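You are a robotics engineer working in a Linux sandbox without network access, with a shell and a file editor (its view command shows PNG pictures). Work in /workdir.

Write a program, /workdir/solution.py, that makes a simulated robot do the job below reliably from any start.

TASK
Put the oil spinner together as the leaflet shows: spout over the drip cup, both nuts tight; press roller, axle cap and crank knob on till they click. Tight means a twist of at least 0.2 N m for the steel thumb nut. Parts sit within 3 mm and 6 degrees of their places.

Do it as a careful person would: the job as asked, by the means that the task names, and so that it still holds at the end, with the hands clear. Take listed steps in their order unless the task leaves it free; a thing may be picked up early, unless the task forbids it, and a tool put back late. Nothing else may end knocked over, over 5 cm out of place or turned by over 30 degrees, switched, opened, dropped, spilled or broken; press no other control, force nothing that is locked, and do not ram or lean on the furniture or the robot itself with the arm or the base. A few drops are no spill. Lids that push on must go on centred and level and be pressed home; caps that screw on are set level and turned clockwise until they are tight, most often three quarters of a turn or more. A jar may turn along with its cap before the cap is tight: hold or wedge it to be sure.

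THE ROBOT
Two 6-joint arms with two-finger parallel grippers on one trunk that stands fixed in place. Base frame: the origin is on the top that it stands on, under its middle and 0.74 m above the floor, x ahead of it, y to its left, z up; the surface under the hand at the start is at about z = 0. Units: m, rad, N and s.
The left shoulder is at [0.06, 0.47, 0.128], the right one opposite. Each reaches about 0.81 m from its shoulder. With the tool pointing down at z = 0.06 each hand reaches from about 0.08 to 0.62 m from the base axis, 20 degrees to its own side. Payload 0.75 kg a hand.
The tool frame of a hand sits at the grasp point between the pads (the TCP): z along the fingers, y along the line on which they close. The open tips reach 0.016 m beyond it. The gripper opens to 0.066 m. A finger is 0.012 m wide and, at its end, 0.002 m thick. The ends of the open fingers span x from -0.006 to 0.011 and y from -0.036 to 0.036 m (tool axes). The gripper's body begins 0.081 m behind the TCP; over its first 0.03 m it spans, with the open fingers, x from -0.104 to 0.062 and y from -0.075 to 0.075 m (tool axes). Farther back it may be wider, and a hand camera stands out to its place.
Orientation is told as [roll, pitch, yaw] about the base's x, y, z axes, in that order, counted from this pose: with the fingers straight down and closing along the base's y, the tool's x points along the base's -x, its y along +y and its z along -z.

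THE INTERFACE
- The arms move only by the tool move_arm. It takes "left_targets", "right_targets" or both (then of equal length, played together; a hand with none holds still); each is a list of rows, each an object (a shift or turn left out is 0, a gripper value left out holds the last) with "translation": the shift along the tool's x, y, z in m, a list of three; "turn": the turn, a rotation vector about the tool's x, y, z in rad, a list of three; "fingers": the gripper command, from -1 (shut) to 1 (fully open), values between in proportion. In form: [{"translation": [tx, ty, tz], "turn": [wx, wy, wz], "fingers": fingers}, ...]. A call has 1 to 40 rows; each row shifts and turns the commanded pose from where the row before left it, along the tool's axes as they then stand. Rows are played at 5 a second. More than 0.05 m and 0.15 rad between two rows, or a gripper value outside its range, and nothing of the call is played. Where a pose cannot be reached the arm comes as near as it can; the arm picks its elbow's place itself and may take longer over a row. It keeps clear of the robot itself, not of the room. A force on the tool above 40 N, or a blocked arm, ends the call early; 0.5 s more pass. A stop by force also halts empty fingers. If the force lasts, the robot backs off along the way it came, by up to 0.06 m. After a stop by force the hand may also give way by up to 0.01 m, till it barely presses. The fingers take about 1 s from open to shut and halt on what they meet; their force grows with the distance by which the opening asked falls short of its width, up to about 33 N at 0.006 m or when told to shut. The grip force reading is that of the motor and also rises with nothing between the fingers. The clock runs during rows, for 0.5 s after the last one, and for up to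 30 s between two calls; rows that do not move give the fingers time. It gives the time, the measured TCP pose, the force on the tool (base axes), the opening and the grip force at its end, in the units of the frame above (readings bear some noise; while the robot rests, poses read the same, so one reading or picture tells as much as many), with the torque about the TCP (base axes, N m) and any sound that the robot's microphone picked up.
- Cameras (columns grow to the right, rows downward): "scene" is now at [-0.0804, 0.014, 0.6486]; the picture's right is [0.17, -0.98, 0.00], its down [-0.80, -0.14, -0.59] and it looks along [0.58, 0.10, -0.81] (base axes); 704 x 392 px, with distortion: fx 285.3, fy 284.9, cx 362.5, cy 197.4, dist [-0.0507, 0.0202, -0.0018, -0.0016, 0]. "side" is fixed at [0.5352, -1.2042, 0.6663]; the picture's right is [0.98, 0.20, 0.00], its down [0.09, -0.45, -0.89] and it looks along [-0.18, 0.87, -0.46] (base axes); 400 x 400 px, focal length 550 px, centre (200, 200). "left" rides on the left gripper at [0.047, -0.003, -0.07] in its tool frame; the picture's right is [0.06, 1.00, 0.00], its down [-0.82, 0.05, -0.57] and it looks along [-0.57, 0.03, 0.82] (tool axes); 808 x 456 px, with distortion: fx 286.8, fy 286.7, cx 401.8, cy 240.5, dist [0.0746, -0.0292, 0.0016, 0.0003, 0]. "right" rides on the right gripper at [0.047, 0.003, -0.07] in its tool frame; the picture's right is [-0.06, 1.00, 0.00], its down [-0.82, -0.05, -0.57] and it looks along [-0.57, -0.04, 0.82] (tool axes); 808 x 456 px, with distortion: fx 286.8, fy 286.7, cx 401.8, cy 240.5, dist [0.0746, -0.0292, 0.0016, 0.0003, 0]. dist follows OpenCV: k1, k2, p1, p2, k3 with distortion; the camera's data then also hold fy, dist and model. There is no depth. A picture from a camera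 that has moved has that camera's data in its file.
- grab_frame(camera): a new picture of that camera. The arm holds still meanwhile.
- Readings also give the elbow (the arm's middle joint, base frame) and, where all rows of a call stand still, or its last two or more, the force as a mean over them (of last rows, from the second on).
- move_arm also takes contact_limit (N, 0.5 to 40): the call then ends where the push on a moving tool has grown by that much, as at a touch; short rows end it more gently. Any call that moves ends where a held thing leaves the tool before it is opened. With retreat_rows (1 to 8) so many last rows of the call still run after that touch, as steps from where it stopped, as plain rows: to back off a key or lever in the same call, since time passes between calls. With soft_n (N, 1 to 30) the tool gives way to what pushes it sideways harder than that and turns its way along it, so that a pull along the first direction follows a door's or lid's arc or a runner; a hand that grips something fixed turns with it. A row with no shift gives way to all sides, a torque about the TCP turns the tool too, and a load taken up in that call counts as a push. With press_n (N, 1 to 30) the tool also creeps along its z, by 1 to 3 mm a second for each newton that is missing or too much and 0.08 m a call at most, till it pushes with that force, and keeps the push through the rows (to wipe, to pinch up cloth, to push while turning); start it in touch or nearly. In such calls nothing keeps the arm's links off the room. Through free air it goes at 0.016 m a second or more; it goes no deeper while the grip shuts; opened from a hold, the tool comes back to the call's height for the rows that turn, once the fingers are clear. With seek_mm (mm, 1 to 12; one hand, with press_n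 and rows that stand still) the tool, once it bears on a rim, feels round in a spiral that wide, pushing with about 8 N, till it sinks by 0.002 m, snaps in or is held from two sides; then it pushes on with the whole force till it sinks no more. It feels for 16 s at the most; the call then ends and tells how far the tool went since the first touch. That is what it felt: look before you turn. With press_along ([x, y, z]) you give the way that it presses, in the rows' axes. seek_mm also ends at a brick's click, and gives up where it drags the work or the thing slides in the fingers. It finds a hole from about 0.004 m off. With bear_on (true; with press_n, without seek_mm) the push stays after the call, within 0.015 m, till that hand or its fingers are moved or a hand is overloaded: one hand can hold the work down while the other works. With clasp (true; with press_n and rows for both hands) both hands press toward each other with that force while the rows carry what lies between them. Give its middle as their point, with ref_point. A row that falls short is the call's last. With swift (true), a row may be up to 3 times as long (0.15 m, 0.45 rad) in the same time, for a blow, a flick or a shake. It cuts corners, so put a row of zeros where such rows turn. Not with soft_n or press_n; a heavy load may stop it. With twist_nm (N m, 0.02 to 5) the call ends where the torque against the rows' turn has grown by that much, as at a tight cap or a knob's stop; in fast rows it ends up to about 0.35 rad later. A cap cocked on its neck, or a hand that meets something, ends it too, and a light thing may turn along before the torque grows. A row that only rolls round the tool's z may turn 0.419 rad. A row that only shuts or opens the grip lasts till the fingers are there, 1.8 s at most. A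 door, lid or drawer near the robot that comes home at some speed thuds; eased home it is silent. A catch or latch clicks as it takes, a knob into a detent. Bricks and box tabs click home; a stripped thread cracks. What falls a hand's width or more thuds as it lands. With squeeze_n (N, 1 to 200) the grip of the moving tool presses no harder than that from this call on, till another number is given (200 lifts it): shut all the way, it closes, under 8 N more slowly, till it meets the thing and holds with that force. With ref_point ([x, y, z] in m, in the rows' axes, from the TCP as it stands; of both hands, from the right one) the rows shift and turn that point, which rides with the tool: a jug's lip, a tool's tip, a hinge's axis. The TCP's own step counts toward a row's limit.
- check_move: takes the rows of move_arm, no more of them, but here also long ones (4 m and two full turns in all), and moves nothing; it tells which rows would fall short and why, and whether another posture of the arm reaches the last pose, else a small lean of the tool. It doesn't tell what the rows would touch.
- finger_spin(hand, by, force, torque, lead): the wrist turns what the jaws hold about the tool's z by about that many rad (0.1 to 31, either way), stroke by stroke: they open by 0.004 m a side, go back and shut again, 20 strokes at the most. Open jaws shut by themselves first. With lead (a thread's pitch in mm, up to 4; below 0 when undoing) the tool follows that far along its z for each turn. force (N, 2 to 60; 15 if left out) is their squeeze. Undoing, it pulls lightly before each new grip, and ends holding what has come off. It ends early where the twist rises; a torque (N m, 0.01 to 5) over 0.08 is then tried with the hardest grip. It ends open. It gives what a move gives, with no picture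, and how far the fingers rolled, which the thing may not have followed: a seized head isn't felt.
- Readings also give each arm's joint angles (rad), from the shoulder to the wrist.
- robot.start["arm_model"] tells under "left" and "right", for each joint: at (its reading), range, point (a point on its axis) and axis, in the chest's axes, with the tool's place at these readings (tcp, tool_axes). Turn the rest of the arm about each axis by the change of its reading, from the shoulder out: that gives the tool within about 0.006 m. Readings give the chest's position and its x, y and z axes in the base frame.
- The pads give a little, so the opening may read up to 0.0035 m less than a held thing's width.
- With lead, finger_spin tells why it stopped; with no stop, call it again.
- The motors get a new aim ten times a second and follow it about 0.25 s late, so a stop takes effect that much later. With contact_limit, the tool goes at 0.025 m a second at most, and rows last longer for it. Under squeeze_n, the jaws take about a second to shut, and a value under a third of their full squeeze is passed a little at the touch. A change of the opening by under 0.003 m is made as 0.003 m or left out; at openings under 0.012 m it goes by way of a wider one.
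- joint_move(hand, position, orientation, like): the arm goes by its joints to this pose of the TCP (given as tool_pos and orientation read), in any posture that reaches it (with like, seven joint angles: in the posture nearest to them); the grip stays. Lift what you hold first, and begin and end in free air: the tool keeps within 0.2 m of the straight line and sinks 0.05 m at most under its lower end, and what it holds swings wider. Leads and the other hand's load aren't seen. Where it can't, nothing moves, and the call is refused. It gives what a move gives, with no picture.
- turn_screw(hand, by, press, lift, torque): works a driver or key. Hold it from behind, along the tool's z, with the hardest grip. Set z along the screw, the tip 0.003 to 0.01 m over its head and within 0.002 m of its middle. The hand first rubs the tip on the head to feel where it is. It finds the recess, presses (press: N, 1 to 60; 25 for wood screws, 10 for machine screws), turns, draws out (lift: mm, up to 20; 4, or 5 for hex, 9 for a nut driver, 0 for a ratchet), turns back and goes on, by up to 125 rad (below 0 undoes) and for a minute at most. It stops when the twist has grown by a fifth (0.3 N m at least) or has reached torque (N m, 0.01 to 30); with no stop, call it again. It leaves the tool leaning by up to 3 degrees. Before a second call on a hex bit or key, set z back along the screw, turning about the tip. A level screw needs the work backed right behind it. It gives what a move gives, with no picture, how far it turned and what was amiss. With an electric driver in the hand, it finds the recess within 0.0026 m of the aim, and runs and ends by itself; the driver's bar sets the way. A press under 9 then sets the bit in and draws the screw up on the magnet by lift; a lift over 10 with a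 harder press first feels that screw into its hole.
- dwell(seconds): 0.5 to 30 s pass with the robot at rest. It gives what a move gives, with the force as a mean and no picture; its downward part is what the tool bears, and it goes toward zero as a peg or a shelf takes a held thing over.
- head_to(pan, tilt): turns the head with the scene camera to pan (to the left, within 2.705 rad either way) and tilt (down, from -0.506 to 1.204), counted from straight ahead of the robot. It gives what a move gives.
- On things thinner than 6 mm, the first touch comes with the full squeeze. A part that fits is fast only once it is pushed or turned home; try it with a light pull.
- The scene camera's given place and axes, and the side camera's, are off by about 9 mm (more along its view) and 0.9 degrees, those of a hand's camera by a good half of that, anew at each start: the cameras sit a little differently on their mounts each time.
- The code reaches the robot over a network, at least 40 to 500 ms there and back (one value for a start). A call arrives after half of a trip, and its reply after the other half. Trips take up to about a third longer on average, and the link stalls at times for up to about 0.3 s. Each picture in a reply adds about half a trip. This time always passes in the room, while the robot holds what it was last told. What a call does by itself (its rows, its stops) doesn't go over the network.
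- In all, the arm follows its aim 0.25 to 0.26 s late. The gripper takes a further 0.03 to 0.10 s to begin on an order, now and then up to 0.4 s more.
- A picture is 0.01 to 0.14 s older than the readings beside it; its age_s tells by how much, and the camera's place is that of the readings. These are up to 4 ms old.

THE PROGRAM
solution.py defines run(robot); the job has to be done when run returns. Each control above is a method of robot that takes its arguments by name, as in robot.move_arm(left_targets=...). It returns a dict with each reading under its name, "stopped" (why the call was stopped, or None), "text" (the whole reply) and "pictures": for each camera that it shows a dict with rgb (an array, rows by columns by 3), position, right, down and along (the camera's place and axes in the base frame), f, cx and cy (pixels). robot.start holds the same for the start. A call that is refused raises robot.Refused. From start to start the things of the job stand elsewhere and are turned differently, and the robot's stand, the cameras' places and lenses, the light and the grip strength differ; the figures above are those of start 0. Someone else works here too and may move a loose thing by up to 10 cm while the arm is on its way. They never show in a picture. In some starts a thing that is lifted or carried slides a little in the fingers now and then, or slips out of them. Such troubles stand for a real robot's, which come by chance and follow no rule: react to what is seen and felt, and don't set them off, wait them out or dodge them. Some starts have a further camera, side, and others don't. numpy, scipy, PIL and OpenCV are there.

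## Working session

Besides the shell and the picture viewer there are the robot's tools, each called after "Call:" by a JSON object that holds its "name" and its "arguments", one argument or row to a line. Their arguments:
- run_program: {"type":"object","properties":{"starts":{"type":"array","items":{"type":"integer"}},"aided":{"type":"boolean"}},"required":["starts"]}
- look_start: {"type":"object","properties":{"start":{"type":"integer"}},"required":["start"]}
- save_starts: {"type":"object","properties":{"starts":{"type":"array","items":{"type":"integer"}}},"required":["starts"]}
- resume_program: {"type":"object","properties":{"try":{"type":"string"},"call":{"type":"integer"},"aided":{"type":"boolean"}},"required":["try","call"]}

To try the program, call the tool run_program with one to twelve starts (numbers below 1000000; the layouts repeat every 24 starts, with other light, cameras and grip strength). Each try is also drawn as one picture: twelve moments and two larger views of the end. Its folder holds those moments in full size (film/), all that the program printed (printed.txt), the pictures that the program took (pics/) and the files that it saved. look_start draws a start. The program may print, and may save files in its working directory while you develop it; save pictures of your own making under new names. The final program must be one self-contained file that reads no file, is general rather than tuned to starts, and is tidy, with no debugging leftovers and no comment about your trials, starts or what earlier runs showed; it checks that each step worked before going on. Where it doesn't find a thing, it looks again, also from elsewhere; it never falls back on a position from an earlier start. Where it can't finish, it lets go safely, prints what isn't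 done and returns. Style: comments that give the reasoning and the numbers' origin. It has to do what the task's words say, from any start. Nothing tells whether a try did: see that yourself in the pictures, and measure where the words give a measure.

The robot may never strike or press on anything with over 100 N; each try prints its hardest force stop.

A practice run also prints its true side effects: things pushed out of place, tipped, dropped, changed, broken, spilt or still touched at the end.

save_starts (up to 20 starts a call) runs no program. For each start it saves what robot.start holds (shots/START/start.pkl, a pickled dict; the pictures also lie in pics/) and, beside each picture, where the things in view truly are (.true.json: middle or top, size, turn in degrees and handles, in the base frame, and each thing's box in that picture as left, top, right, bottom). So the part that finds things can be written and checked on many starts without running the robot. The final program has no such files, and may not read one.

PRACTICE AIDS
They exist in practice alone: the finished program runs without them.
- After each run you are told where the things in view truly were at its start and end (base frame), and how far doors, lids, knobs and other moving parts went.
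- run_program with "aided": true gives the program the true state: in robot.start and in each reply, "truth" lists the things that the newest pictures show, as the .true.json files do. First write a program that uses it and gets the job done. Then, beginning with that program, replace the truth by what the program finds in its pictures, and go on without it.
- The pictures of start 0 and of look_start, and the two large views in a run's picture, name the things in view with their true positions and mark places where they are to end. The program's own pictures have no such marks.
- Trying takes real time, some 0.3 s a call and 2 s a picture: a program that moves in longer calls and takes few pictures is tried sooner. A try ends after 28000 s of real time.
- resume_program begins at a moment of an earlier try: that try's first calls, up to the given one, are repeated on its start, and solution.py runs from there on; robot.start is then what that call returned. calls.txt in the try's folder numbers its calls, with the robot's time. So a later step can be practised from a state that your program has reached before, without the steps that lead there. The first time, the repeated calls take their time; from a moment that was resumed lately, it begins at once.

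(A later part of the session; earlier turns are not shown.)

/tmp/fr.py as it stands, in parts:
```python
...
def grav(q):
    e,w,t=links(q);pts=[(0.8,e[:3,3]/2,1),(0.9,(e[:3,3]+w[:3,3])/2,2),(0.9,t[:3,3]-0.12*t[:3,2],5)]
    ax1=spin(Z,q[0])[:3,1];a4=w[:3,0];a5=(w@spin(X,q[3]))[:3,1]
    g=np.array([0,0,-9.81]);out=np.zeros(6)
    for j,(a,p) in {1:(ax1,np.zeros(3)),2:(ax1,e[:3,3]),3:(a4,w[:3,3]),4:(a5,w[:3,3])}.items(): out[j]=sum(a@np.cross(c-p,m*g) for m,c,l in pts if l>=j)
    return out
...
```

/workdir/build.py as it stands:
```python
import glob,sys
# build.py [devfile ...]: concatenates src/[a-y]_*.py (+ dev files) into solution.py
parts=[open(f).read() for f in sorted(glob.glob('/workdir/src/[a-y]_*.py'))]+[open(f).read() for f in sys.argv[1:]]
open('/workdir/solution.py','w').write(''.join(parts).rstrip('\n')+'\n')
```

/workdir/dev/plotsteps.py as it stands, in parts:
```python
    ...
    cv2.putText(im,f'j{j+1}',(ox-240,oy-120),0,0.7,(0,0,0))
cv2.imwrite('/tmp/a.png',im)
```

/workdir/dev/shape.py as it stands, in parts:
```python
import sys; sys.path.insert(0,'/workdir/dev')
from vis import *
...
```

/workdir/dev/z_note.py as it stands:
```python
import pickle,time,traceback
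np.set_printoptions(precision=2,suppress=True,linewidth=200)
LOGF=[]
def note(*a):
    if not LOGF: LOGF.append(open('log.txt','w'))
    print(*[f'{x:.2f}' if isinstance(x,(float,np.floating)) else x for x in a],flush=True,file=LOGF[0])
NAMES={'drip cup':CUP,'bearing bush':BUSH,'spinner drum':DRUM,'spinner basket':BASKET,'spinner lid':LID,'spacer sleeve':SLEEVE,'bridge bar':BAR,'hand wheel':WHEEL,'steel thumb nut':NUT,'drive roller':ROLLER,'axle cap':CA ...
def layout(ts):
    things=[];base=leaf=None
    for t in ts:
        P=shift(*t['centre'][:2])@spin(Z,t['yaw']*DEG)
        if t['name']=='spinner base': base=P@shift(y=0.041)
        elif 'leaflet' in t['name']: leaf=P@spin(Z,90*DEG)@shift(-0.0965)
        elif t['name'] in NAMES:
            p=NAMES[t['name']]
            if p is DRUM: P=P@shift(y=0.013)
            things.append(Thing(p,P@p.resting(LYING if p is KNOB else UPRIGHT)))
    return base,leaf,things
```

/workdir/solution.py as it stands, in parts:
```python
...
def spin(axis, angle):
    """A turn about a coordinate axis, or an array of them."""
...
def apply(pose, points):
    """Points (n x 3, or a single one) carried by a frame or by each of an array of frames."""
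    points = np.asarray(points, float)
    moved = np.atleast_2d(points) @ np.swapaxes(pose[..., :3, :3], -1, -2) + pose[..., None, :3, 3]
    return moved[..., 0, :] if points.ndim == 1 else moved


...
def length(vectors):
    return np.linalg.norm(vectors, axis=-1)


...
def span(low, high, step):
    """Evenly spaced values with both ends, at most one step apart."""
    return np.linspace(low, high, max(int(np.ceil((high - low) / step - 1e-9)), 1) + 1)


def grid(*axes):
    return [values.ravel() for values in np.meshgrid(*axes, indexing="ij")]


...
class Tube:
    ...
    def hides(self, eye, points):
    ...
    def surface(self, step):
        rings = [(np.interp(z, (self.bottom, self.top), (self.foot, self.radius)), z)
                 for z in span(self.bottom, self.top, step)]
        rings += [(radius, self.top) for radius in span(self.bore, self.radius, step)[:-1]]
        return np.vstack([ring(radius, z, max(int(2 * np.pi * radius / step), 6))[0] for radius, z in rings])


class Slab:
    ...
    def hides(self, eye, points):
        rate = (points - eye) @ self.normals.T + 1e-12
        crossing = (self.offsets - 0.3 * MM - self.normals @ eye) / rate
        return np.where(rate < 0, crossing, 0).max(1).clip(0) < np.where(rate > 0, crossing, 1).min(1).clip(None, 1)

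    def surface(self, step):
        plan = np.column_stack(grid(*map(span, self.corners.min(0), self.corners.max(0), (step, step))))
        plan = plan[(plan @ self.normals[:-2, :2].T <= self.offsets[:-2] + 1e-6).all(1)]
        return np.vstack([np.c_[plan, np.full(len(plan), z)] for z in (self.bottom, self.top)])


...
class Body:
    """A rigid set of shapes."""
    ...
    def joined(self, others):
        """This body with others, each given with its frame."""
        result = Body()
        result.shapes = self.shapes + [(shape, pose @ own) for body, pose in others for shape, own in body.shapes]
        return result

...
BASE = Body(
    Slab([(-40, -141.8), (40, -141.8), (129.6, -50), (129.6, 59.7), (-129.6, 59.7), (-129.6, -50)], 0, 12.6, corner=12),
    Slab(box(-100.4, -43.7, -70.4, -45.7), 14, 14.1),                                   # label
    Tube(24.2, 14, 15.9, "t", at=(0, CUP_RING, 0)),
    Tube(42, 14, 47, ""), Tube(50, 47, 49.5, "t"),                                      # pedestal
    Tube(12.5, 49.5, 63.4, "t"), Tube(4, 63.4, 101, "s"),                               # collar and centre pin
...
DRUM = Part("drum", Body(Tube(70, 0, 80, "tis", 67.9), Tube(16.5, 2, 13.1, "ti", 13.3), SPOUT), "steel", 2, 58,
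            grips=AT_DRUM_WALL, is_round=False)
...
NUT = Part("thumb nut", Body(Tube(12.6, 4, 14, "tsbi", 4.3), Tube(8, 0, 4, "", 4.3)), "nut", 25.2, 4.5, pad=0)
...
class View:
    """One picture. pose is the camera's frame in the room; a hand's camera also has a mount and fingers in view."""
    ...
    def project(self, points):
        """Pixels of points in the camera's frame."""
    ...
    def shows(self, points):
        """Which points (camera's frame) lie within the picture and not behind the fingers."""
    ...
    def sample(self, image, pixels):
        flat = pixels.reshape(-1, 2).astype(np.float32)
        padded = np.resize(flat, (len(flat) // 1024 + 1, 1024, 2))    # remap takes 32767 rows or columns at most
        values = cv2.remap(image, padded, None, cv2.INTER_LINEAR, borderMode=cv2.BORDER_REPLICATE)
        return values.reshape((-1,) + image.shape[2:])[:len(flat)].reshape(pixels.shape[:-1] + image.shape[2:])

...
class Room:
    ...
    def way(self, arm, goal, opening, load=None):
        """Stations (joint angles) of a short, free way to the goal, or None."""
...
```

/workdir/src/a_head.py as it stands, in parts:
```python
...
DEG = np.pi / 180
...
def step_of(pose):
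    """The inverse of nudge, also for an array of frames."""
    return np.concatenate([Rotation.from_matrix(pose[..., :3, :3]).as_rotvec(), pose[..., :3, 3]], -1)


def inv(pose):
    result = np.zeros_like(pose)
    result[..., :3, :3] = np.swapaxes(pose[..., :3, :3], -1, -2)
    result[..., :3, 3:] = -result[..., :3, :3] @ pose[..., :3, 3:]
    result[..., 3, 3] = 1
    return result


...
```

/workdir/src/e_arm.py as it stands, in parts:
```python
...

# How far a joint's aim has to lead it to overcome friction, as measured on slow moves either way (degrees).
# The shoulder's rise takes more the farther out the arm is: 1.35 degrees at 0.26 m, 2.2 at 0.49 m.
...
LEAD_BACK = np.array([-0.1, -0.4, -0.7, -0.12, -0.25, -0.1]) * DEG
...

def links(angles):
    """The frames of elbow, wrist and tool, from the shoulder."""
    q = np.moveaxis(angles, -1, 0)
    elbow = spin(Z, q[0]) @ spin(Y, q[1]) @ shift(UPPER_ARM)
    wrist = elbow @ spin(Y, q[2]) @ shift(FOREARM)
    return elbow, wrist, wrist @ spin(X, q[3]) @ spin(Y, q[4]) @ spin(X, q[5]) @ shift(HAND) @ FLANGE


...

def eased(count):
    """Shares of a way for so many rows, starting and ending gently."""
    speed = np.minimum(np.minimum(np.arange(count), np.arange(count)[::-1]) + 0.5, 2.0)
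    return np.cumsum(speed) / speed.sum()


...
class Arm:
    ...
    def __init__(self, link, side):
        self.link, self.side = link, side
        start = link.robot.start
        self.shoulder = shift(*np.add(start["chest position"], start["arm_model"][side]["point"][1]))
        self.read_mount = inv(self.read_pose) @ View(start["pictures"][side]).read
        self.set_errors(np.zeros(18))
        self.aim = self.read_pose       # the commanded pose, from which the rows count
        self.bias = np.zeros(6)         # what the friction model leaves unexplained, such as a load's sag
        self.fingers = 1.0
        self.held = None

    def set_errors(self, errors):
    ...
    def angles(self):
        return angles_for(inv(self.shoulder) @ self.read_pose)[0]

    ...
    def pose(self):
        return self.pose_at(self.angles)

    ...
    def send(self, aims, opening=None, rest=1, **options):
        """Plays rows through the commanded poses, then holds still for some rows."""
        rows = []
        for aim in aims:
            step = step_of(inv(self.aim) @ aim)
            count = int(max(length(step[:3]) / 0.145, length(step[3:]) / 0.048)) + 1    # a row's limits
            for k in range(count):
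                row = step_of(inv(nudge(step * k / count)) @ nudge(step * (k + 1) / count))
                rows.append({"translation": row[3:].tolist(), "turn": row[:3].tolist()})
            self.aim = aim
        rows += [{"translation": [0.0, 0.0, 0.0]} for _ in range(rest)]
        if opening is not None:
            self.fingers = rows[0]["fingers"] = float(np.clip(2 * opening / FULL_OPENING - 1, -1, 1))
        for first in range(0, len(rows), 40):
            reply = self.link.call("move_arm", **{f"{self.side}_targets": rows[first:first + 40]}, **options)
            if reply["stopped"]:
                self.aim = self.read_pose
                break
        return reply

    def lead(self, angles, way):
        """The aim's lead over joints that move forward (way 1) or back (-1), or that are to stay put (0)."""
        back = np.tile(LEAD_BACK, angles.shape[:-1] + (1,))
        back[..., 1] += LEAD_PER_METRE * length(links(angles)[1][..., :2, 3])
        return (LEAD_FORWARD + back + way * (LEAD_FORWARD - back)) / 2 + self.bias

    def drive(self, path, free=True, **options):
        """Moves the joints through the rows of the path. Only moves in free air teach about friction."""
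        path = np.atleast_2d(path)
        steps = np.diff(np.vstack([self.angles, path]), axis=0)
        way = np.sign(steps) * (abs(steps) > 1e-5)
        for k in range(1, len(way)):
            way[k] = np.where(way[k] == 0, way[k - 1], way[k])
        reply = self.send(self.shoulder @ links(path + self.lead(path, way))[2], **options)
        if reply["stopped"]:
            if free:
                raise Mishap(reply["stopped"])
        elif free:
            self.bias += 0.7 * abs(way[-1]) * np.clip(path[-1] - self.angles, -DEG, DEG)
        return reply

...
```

```bash
cd /workdir; sed -i '/^runs=sorted/,$d' /tmp/fr.py; cat >> /tmp/fr.py <<'E'
runs=sorted({d['run'] for d in D})
def model(q,s):
    g=grav(q)
    return np.array([0.16*s[0],-0.18+0.53*s[1]-0.15*g[1]+0.08*s[1]*g[1],-0.41+0.44*s[2],0.1*s[3]-0.66*g[3],0.22*s[4]-0.28*g[4],0.14*s[5]])*DEG
for r in runs[:3]+runs[10:12]:
    print(r)
    for d in [d for d in D if d['run']==r]:
        s=np.sign(d['path'][-1]-d['path'][-3]);T=links(d['q1']+model(d['q1'],s))[2];C=links(d['aim'])[2]
        print((T[:3,3]-C[:3,3])*1e3,step_of(T@inv(C))[:3]/DEG,'pos',C[:3,3],'last',(d['path'][-1]-d['path'][-3])/DEG)
E
python /tmp/fr.py
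```

```text
011_start10left
[ 0.34 -0.52  0.06] [-0.03 -0.08 -0.07] pos [ 0.26 -0.37  0.15] last [-5.45  3.51 -2.69 -0.02 -2.33  0.08]
[-0.31 -0.06 -0.05] [ 0.04 -0.16 -0.01] pos [ 0.33 -0.39  0.18] last [ 0.97  0.96 -1.43 -1.9   0.5  -5.89]
[-1.06 -0.77  0.49] [-0.03 -0.06 -0.02] pos [ 0.27 -0.36  0.17] last [ -0.84 -13.01  21.86  -0.99 -15.66   4.  ]
[ 0.19 -0.41  0.5 ] [-0.04  0.08  0.21] pos [ 0.13 -0.5   0.1 ] last [-3.35  2.8  -3.63  4.73  3.09  1.22]
[ 0.32 -1.35  0.9 ] [0.04 0.01 0.08] pos [ 0.16 -0.36  0.11] last [  3.56 -11.93  16.92  -3.43 -13.04   1.64]
[ 0.18 -0.49 -0.36] [ 0.26 -0.03  0.12] pos [ 0.29 -0.28  0.1 ] last [ 3.74  0.18 -0.23 -4.    0.11 12.49]
[-0.58 -0.33  0.31] [0.02 0.12 0.07] pos [ 0.44 -0.3   0.1 ] last [ 2.19  6.93 -9.64 -2.22  6.57  7.  ]
[-0.94 -0.59 -0.15] [-0.11  0.   -0.13] pos [ 0.33 -0.44  0.12] last [-3.57 -0.55  0.46  4.25 -1.72  1.92]
[-0.54 -0.65  0.28] [-0.2  -0.16 -0.07] pos [0.19 0.   0.19] last [ 2.11 -2.09  1.72 -0.14  1.19 -4.76]
[-1.69  0.36  1.16] [ 0.02 -0.09  0.07] pos [ 0.39 -0.36  0.08] last [-3.49  5.18 -4.04 -1.06 -1.88 -3.2 ]
[ 1.38 -0.13  0.75] [-0.08 -0.1  -0.08] pos [ 0.45 -0.08  0.09] last [ 5.02  0.27 -0.57 -0.82  3.25  3.23]
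[ 0.35 -0.08  1.57] [ 0.09 -0.03  0.07] pos [ 0.31 -0.17  0.1 ] last [-5.77 -2.8   5.06  2.65  1.93 -0.5 ]
[-0.63  0.55  1.13] [-0.11 -0.01 -0.2 ] pos [ 0.06 -0.32  0.1 ] last [-5.48 -0.58  0.93  0.75 -0.23  1.54]
011_start10right
[-0.59  0.92  0.13] [-0.13 -0.05 -0.09] pos [0.24 0.34 0.15] last [ 6.07  3.27 -1.96  0.02 -2.97 -0.08]
[ 0.5   0.9  -1.06] [-0.05 -0.14 -0.1 ] pos [0.32 0.43 0.1 ] last [ 0.01  1.03 -0.84 -0.29 -0.52 -6.73]
[ 0.24 -0.22 -1.88] [-0.31  0.1   0.32] pos [0.41 0.28 0.1 ] last [-3.2   0.82 -1.23  3.55  2.46  3.33]
[ 0.29 -0.33 -0.2 ] [-0.04 -0.1   0.18] pos [0.28 0.26 0.11] last [ 2.17 -8.55 11.74 -1.68 -8.66  4.6 ]
[ 0.37 -0.37 -0.44] [-0.18 -0.02 -0.12] pos [0.19 0.45 0.16] last [ 4.46  3.88 -5.86 -5.87  4.64  1.32]
[ 0.55 -0.72 -0.77] [ 0.18 -0.23  0.15] pos [0.27 0.39 0.2 ] last [-1.52 -0.33  0.01  2.65 -0.26  5.68]
[0.63 0.36 0.08] [-0.07  0.03 -0.03] pos [0.21 0.36 0.16] last [ 1.14 -4.21  6.96 -1.27 -6.43  5.94]
[ 0.7  -1.07 -0.78] [-0.13  0.03 -0.11] pos [0.16 0.48 0.14] last [ 4.78  5.73 -7.43 -6.61  6.41  3.89]
[ 0.18  0.13 -2.34] [-0.25  0.19 -0.14] pos [0.4  0.39 0.08] last [ -5.97   2.42  -2.69   5.45   0.85 -10.33]
[-2.85 -0.97 -2.6 ] [-0.31  0.79 -0.03] pos [0.45 0.14 0.11] last [-4.15 -0.49  0.2  -0.89  3.35 -3.05]
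[-0.54  0.44  1.34] [ 0.17 -0.06  0.  ] pos [0.32 0.18 0.09] last [ 1.75 -1.4   2.88 -0.69  1.09 -5.47]
[ 0.44 -0.54  1.56] [ 0.36 -0.13 -0.11] pos [0.07 0.32 0.09] last [ 6.76 -1.    1.65 -0.07 -0.45 -0.2 ]
[-0.23 -1.08  1.01] [-0.14 -0.34  0.1 ] pos [ 0.2  -0.01  0.19] last [-7.35 -3.95  1.57 -0.63 -0.56 -1.31]
011_start11left
[ 0.39  0.14 -0.13] [ 0.13  0.13 -0.05] pos [ 0.19 -0.3   0.15] last [-6.46  1.87 -0.55 -0.07 -3.01  0.2 ]
[ 1.64 -0.6  -0.28] [ 0.37  0.04 -0.18] pos [ 0.07 -0.35  0.12] last [ -2.99  -0.59   1.68   2.41  -1.8  -10.58]
[ 0.9  -1.33  0.71] [ 0.19 -0.26  0.21] pos [ 0.28 -0.4   0.1 ] last [ 5.28  4.8  -5.94 -6.17  3.96  3.05]
[ 0.14 -0.68 -0.4 ] [-0.29 -0.03  0.02] pos [ 0.06 -0.44  0.12] last [-3.63  0.04 -0.32  4.31  1.12  2.72]
[ 0.18 -0.07 -1.35] [ 0.34  0.2  -0.04] pos [ 0.14 -0.36  0.17] last [ 0.29 -1.84  2.32  0.63 -1.81  6.64]
[-0.58 -1.36  0.58] [-0.07 -0.3  -0.1 ] pos [ 0.25 -0.44  0.11] last [ 4.68  7.03 -9.71 -5.04  3.65  8.05]
[-0.81  0.93 -1.83] [-0.04 -0.01 -0.17] pos [ 0.3  -0.23  0.11] last [ 4.94 -4.33  6.8  -5.39 -3.37  0.47]
[ 0.36  0.91 -0.08] [-0.04 -0.1   0.  ] pos [ 0.39 -0.31  0.12] last [-0.52  4.02 -6.03 -0.1   2.94  5.51]
[-1.15 -0.48  0.43] [-0.07 -0.13 -0.45] pos [ 0.19 -0.02  0.2 ] last [ 0.99 -2.05  1.65  1.05  0.53 -5.6 ]
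[ 0.19  1.05 -1.11] [-0.04  0.04 -0.07] pos [ 0.41 -0.34  0.08] last [-2.9   5.88 -5.17 -1.38 -0.93 -1.16]
[-0.38  0.01 -0.59] [0.18 0.08 0.04] pos [ 0.44 -0.08  0.11] last [ 4.45 -0.96  1.5  -0.36  1.65  0.16]
[ 0.15  0.17 -0.17] [-0.37  0.03  0.16] pos [ 0.31 -0.17  0.11] last [-5.63 -2.69  4.77  2.6   2.05 -0.41]
[-0.92 -0.09  0.38] [-0.13  0.15  0.02] pos [ 0.05 -0.31  0.1 ] last [-5.53 -0.63  0.92  0.82 -0.21  1.51]
011_start7/left
[-1.06  1.65 -1.44] [0.   0.12 0.  ] pos [ 0.22 -0.4   0.1 ] last [-5.59  4.21 -3.16 -0.03 -1.08  0.06]
[ 1.67  0.59 -0.95] [ 0.11 -0.05  0.09] pos [ 0.07 -0.49  0.15] last [-1.93  0.61 -1.34  1.45  0.46 -8.08]
[ 0.75 -0.04  0.45] [ 0.17  0.02 -0.1 ] pos [ 0.21 -0.39  0.12] last [ 4.77 -3.45  6.42 -5.83 -5.43  1.85]
[-0.57  0.22 -0.17] [-0.05  0.14  0.03] pos [ 0.04 -0.36  0.11] last [-2.92 -0.22  0.33  3.45  1.27  2.19]
[ 0.25  0.13 -0.25] [-0.03 -0.13 -0.09] pos [ 0.14 -0.25  0.1 ] last [ 6.31 -5.04  4.41 -4.41 -4.75 13.38]
[ 0.52  2.77 -1.71] [ 0.   -0.18 -0.16] pos [ 0.3  -0.24  0.1 ] last [ 6.79  4.8  -4.1  -6.6   3.27 15.06]
[ 0.03  1.55 -0.39] [-0.3   0.06 -0.02] pos [ 0.2  -0.41  0.11] last [-4.21  0.57 -0.78  4.82 -1.    0.16]
[-0.93  1.75  1.13] [ 0.2  -0.31  0.05] pos [ 0.39 -0.33  0.12] last [ 5.75  3.6  -5.69 -7.33  4.75  5.08]
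[ 0.29 -0.23 -0.89] [ 0.05  0.11 -0.2 ] pos [0.2  0.01 0.2 ] last [ 1.06 -2.22  1.89  1.39  0.39 -5.61]
[-1.18 -0.09 -1.22] [-0.2   0.21  0.07] pos [ 0.4  -0.34  0.08] last [-3.27  5.68 -4.87 -1.33 -1.01 -1.21]
[-1.88  0.73 -1.07] [-0.05  0.17 -0.06] pos [ 0.44 -0.08  0.11] last [ 4.43 -0.9   1.26 -0.3   1.79  0.13]
[ 1.48  1.93 -0.2 ] [-0.02 -0.1   0.1 ] pos [ 0.31 -0.18  0.11] last [-5.8  -2.32  4.2   2.45  2.31 -0.68]
[ 0.69 -0.66 -0.8 ] [-0.34 -0.15  0.18] pos [ 0.05 -0.32  0.11] last [-5.45 -0.65  0.98  0.73 -0.21  1.59]
011_start7/right
[-0.16  1.36 -2.55] [-0.11 -0.1   0.13] pos [0.16 0.35 0.15] last [ 6.59  2.34 -1.11 -0.01 -2.73 -0.07]
[ 0.44 -0.82 -0.43] [-0.08 -0.12 -0.02] pos [0.24 0.43 0.19] last [-0.2   1.09 -1.81 -0.19  0.38 -7.  ]
[-1.93 -1.07 -1.31] [-0.28  0.21 -0.03] pos [0.35 0.32 0.1 ] last [-3.63  0.59  1.5   4.09  0.11  1.52]
[-0.34 -1.94  2.26] [ 0.07 -0.28 -0.02] pos [0.21 0.28 0.1 ] last [ 2.07 -6.68  8.02 -1.67 -5.54  7.35]
[-2.36 -0.58 -1.33] [-0.16  0.09 -0.11] pos [0.08 0.45 0.16] last [ 4.91  3.74 -5.27 -5.91  4.31  1.92]
[1.63 1.73 0.45] [ 0.04  0.03 -0.23] pos [0.07 0.33 0.1 ] last [-0.25 -3.04  4.38  0.9  -3.07  6.7 ]
[-0.25 -2.13 -0.68] [-0.23 -0.03  0.06] pos [0.25 0.41 0.18] last [-3.13  2.97 -4.9   4.33  3.    2.4 ]
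[-1.47 -0.58 -1.  ] [-0.05  0.    0.15] pos [0.05 0.48 0.16] last [ 5.36 -1.54  3.03 -6.66 -3.14  8.12]
[ 0.8  -2.56  0.15] [ 0.   -0.05 -0.21] pos [0.4  0.38 0.09] last [-6.2   2.34 -2.78  4.45  1.13 -7.56]
[-0.06 -0.78 -1.07] [0.14 0.2  0.09] pos [0.45 0.14 0.11] last [-4.06 -0.43  0.22 -0.82  3.32 -3.02]
[ 0.4  -0.4  -0.39] [-0.16 -0.31  0.13] pos [0.3  0.17 0.1 ] last [ 1.74 -1.61  3.2  -0.72  1.04 -5.5 ]
[-0.81  0.53  0.03] [ 0.08 -0.26  0.12] pos [0.05 0.32 0.1 ] last [ 5.42 -0.56  0.91 -0.73 -0.17 -1.56]
[-0.4   1.53  2.22] [-0.11 -0.24 -0.24] pos [ 0.19 -0.01  0.19] last [-6.27 -3.1   1.41  0.03 -0.62  0.02]
```

```bash
cd /workdir; python - <<'E'
s=open('src/e_arm.py').read()
a=s.index("# How far a joint's aim");b=s.index("def links(")
s=s[:a]+'''# A joint comes to rest short of its aim: by its friction, either way, and by its sag. Both were measured over
# many moves, in degrees, as a constant and a share for each N m that the arm's own weight puts on the joint.
FRICTION = np.array([[0.16, 0.53, 0.44, 0.1, 0.22, 0.14], [0, 0.08, 0, 0, 0, 0]]) * DEG
SAG = np.array([[0, 0.18, 0.41, 0, 0, 0], [0, 0.15, 0, 0.66, 0.28, 0]]) * DEG


'''+s[b:]
s=s.replace('''def eased(count):''','''def burden(angles):
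    """The moments (N m) of the arm's weight that matter, taking 8, 9 and 9 N for upper arm, forearm and hand."""
    elbow, wrist, tool = links(angles)
    hand = 9 * 0.4 * (tool - wrist)[..., :3, 3]
    arm = 12.5 * elbow[..., :3, 3] - 4 * elbow[..., :3, 3] + 13.5 * wrist[..., :3, 3] + hand
    axes = (elbow[..., :3, Y], wrist[..., :3, X], (wrist @ spin(X, angles[..., 3]))[..., :3, Y])
    result = np.zeros(angles.shape)
    for joint, axis, lever in zip((1, 3, 4), axes, (arm, hand, hand)):
        result[..., joint] = axis[..., Y] * lever[..., X] - axis[..., X] * lever[..., Y]
    return result


def eased(count):''').replace("12.5 * elbow[..., :3, 3] - 4 * elbow[..., :3, 3] +","8.5 * elbow[..., :3, 3] +")
a=s.index("        back = np.tile(LEAD_BACK");b=s.index("    def drive(")
s=s[:a]+'''        moments = burden(angles)
        return way * (FRICTION[0] + FRICTION[1] * moments) - SAG[0] - SAG[1] * moments + self.bias

'''+s[b:]
s=s.replace('''            self.bias += 0.7 * abs(way[-1]) * np.clip(path[-1] - self.angles, -DEG, DEG)
''','''            # Each call's aim is off by about a millimetre at random, so a miss is believed only in part.
            self.bias += max(1 / (self.moves + 1.5), 0.25) * abs(way[-1]) * np.clip(path[-1] - self.angles, -DEG, DEG)
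            self.moves += 1
''')
s=s.replace('''        self.fingers = 1.0
        self.held = None
''','''        self.moves = 0                  # free moves since the load last changed
        self.held = None
''').replace("self.fingers = rows[0]","rows[0]")
open('src/e_arm.py','w').write(s)
E
python build.py dev/z_note.py; cat > dev/sweeps.py <<'E'
import sys,pickle,glob
sys.path.insert(0,'/workdir')
from solution import *
def load(f):
    d=pickle.load(open(f,'rb'));base,leaf,things=layout(d['truth']);G=d['base']@inv(base)
    views=[]
    for e in d['views']:
        v=View(e['pic'],e['opening']);v.raw=e['pic']['rgb']
        if e['pose'] is not None: v.pose,v.mount=e['pose'],e['mount']
        views.append(v)
    for t in things: t.pose=G@t.pose
    return d,views,G@leaf,things
FILES=sorted(glob.glob('/workdir/runs/01[01]*/sweep.pkl'))
E
cat > /tmp/col.py <<'E'
sys=__import__('sys');sys.path.insert(0,'/workdir/dev')
from sweeps import *
S={};crops={}
for f in FILES:
    d,views,leaf,things=load(f);allb=Body().joined([(BASE,d['base'])]+[(t.part.body,t.pose) for t in things])
    for v in views[1:]:
        x,y=grid(span(0,0.55,0.02),span(-0.5,0.55,0.02));P=apply(inv(v.pose),np.c_[x,y,0*x]);ok=v.shows(P)
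        L=np.log(v.rgb+4);tab=np.median(v.sample(L,v.project(P[ok])),0)
        for t in things:
            c=apply(t.pose,(0,0,t.part.height/2));Pc=apply(inv(v.pose),c)
            if not v.shows(Pc[None])[0] or length(Pc)>0.5: continue
            pts=apply(t.pose,t.part.body.surface(0.003));pts=pts[~allb.hides(v.pose[:3,3],pts)];pts=apply(inv(v.pose),pts);pts=pts[v.shows(pts)]
            if len(pts)<30: continue
            l=v.sample(L,v.project(pts))-tab
            S.setdefault(t.part.name,[]).append(np.median(np.c_[l.mean(1),l[:,0]-l[:,1],l[:,2]-l[:,1]],0))
            if t.part in (NUT,DRUM):
                p=v.project(Pc).astype(int);w=24 if t.part is NUT else 96
                im=np.pad(v.raw,((w,w),(w,w),(0,0)))[p[1]:p[1]+2*w,p[0]:p[0]+2*w][::-1,::-1,::-1]
                crops.setdefault(t.part.name,[]).append(cv2.resize(im,(96,96) if w==24 else (192,192),interpolation=cv2.INTER_CUBIC))
for k,v in S.items():
    v=np.array(v);print(f'{k:15s}',len(v),'light',np.percentile(v[:,0],[5,50,95]),'r-g',np.percentile(v[:,1],[5,50,95]),'b-g',np.percentile(v[:,2],[5,50,95]))
n=crops['thumb nut'];n=n[::max(len(n)//48,1)][:48];dr=crops['drum'];dr=dr[::max(len(dr)//16,1)][:16]
cv2.imwrite('/tmp/a.png',np.vstack([np.hstack(n[i:i+16]) for i in (0,16,32)]+[np.hstack(dr[i:i+8]) for i in (0,8)]))
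E
python /tmp/col.py
```

```text
drum            38 light [-0.39 -0.31 -0.1 ] r-g [-0.06 -0.01  0.03] b-g [-0.01  0.    0.04]
spacer sleeve   101 light [-1.08 -0.83 -0.59] r-g [-0.06 -0.01  0.  ] b-g [-0.02  0.    0.03]
thumb nut       104 light [-0.27 -0.14  0.13] r-g [-0.03  0.    0.02] b-g [-0.02 -0.    0.03]
crank knob      48 light [-0.45 -0.26 -0.  ] r-g [0.1  0.19 0.24] b-g [-0.39 -0.27 -0.17]
basket          45 light [-0.74 -0.5  -0.22] r-g [0.43 0.53 0.58] b-g [-0.72 -0.55 -0.35]
bridge bar      39 light [-0.54 -0.42 -0.18] r-g [-0.42 -0.36 -0.25] b-g [-0.3  -0.28 -0.18]
bearing bush    49 light [0.02 0.15 0.31] r-g [-0.03  0.01  0.03] b-g [-0.03 -0.02  0.02]
axle cap        41 light [-0.04  0.08  0.2 ] r-g [-0.02  0.01  0.03] b-g [-0.04 -0.03  0.  ]
drive roller    43 light [-0.64 -0.37 -0.18] r-g [-0.36 -0.29 -0.18] b-g [0.29 0.39 0.46]
hand wheel      57 light [-0.66 -0.52 -0.19] r-g [0.64 0.99 1.06] b-g [-0.19 -0.16 -0.04]
drip cup        40 light [-0.7  -0.58 -0.42] r-g [0.17 0.22 0.28] b-g [-1.38 -0.97 -0.8 ]
lid             10 light [-0.99 -0.9  -0.86] r-g [-0.02 -0.01  0.01] b-g [-0.01  0.01  0.02]
```

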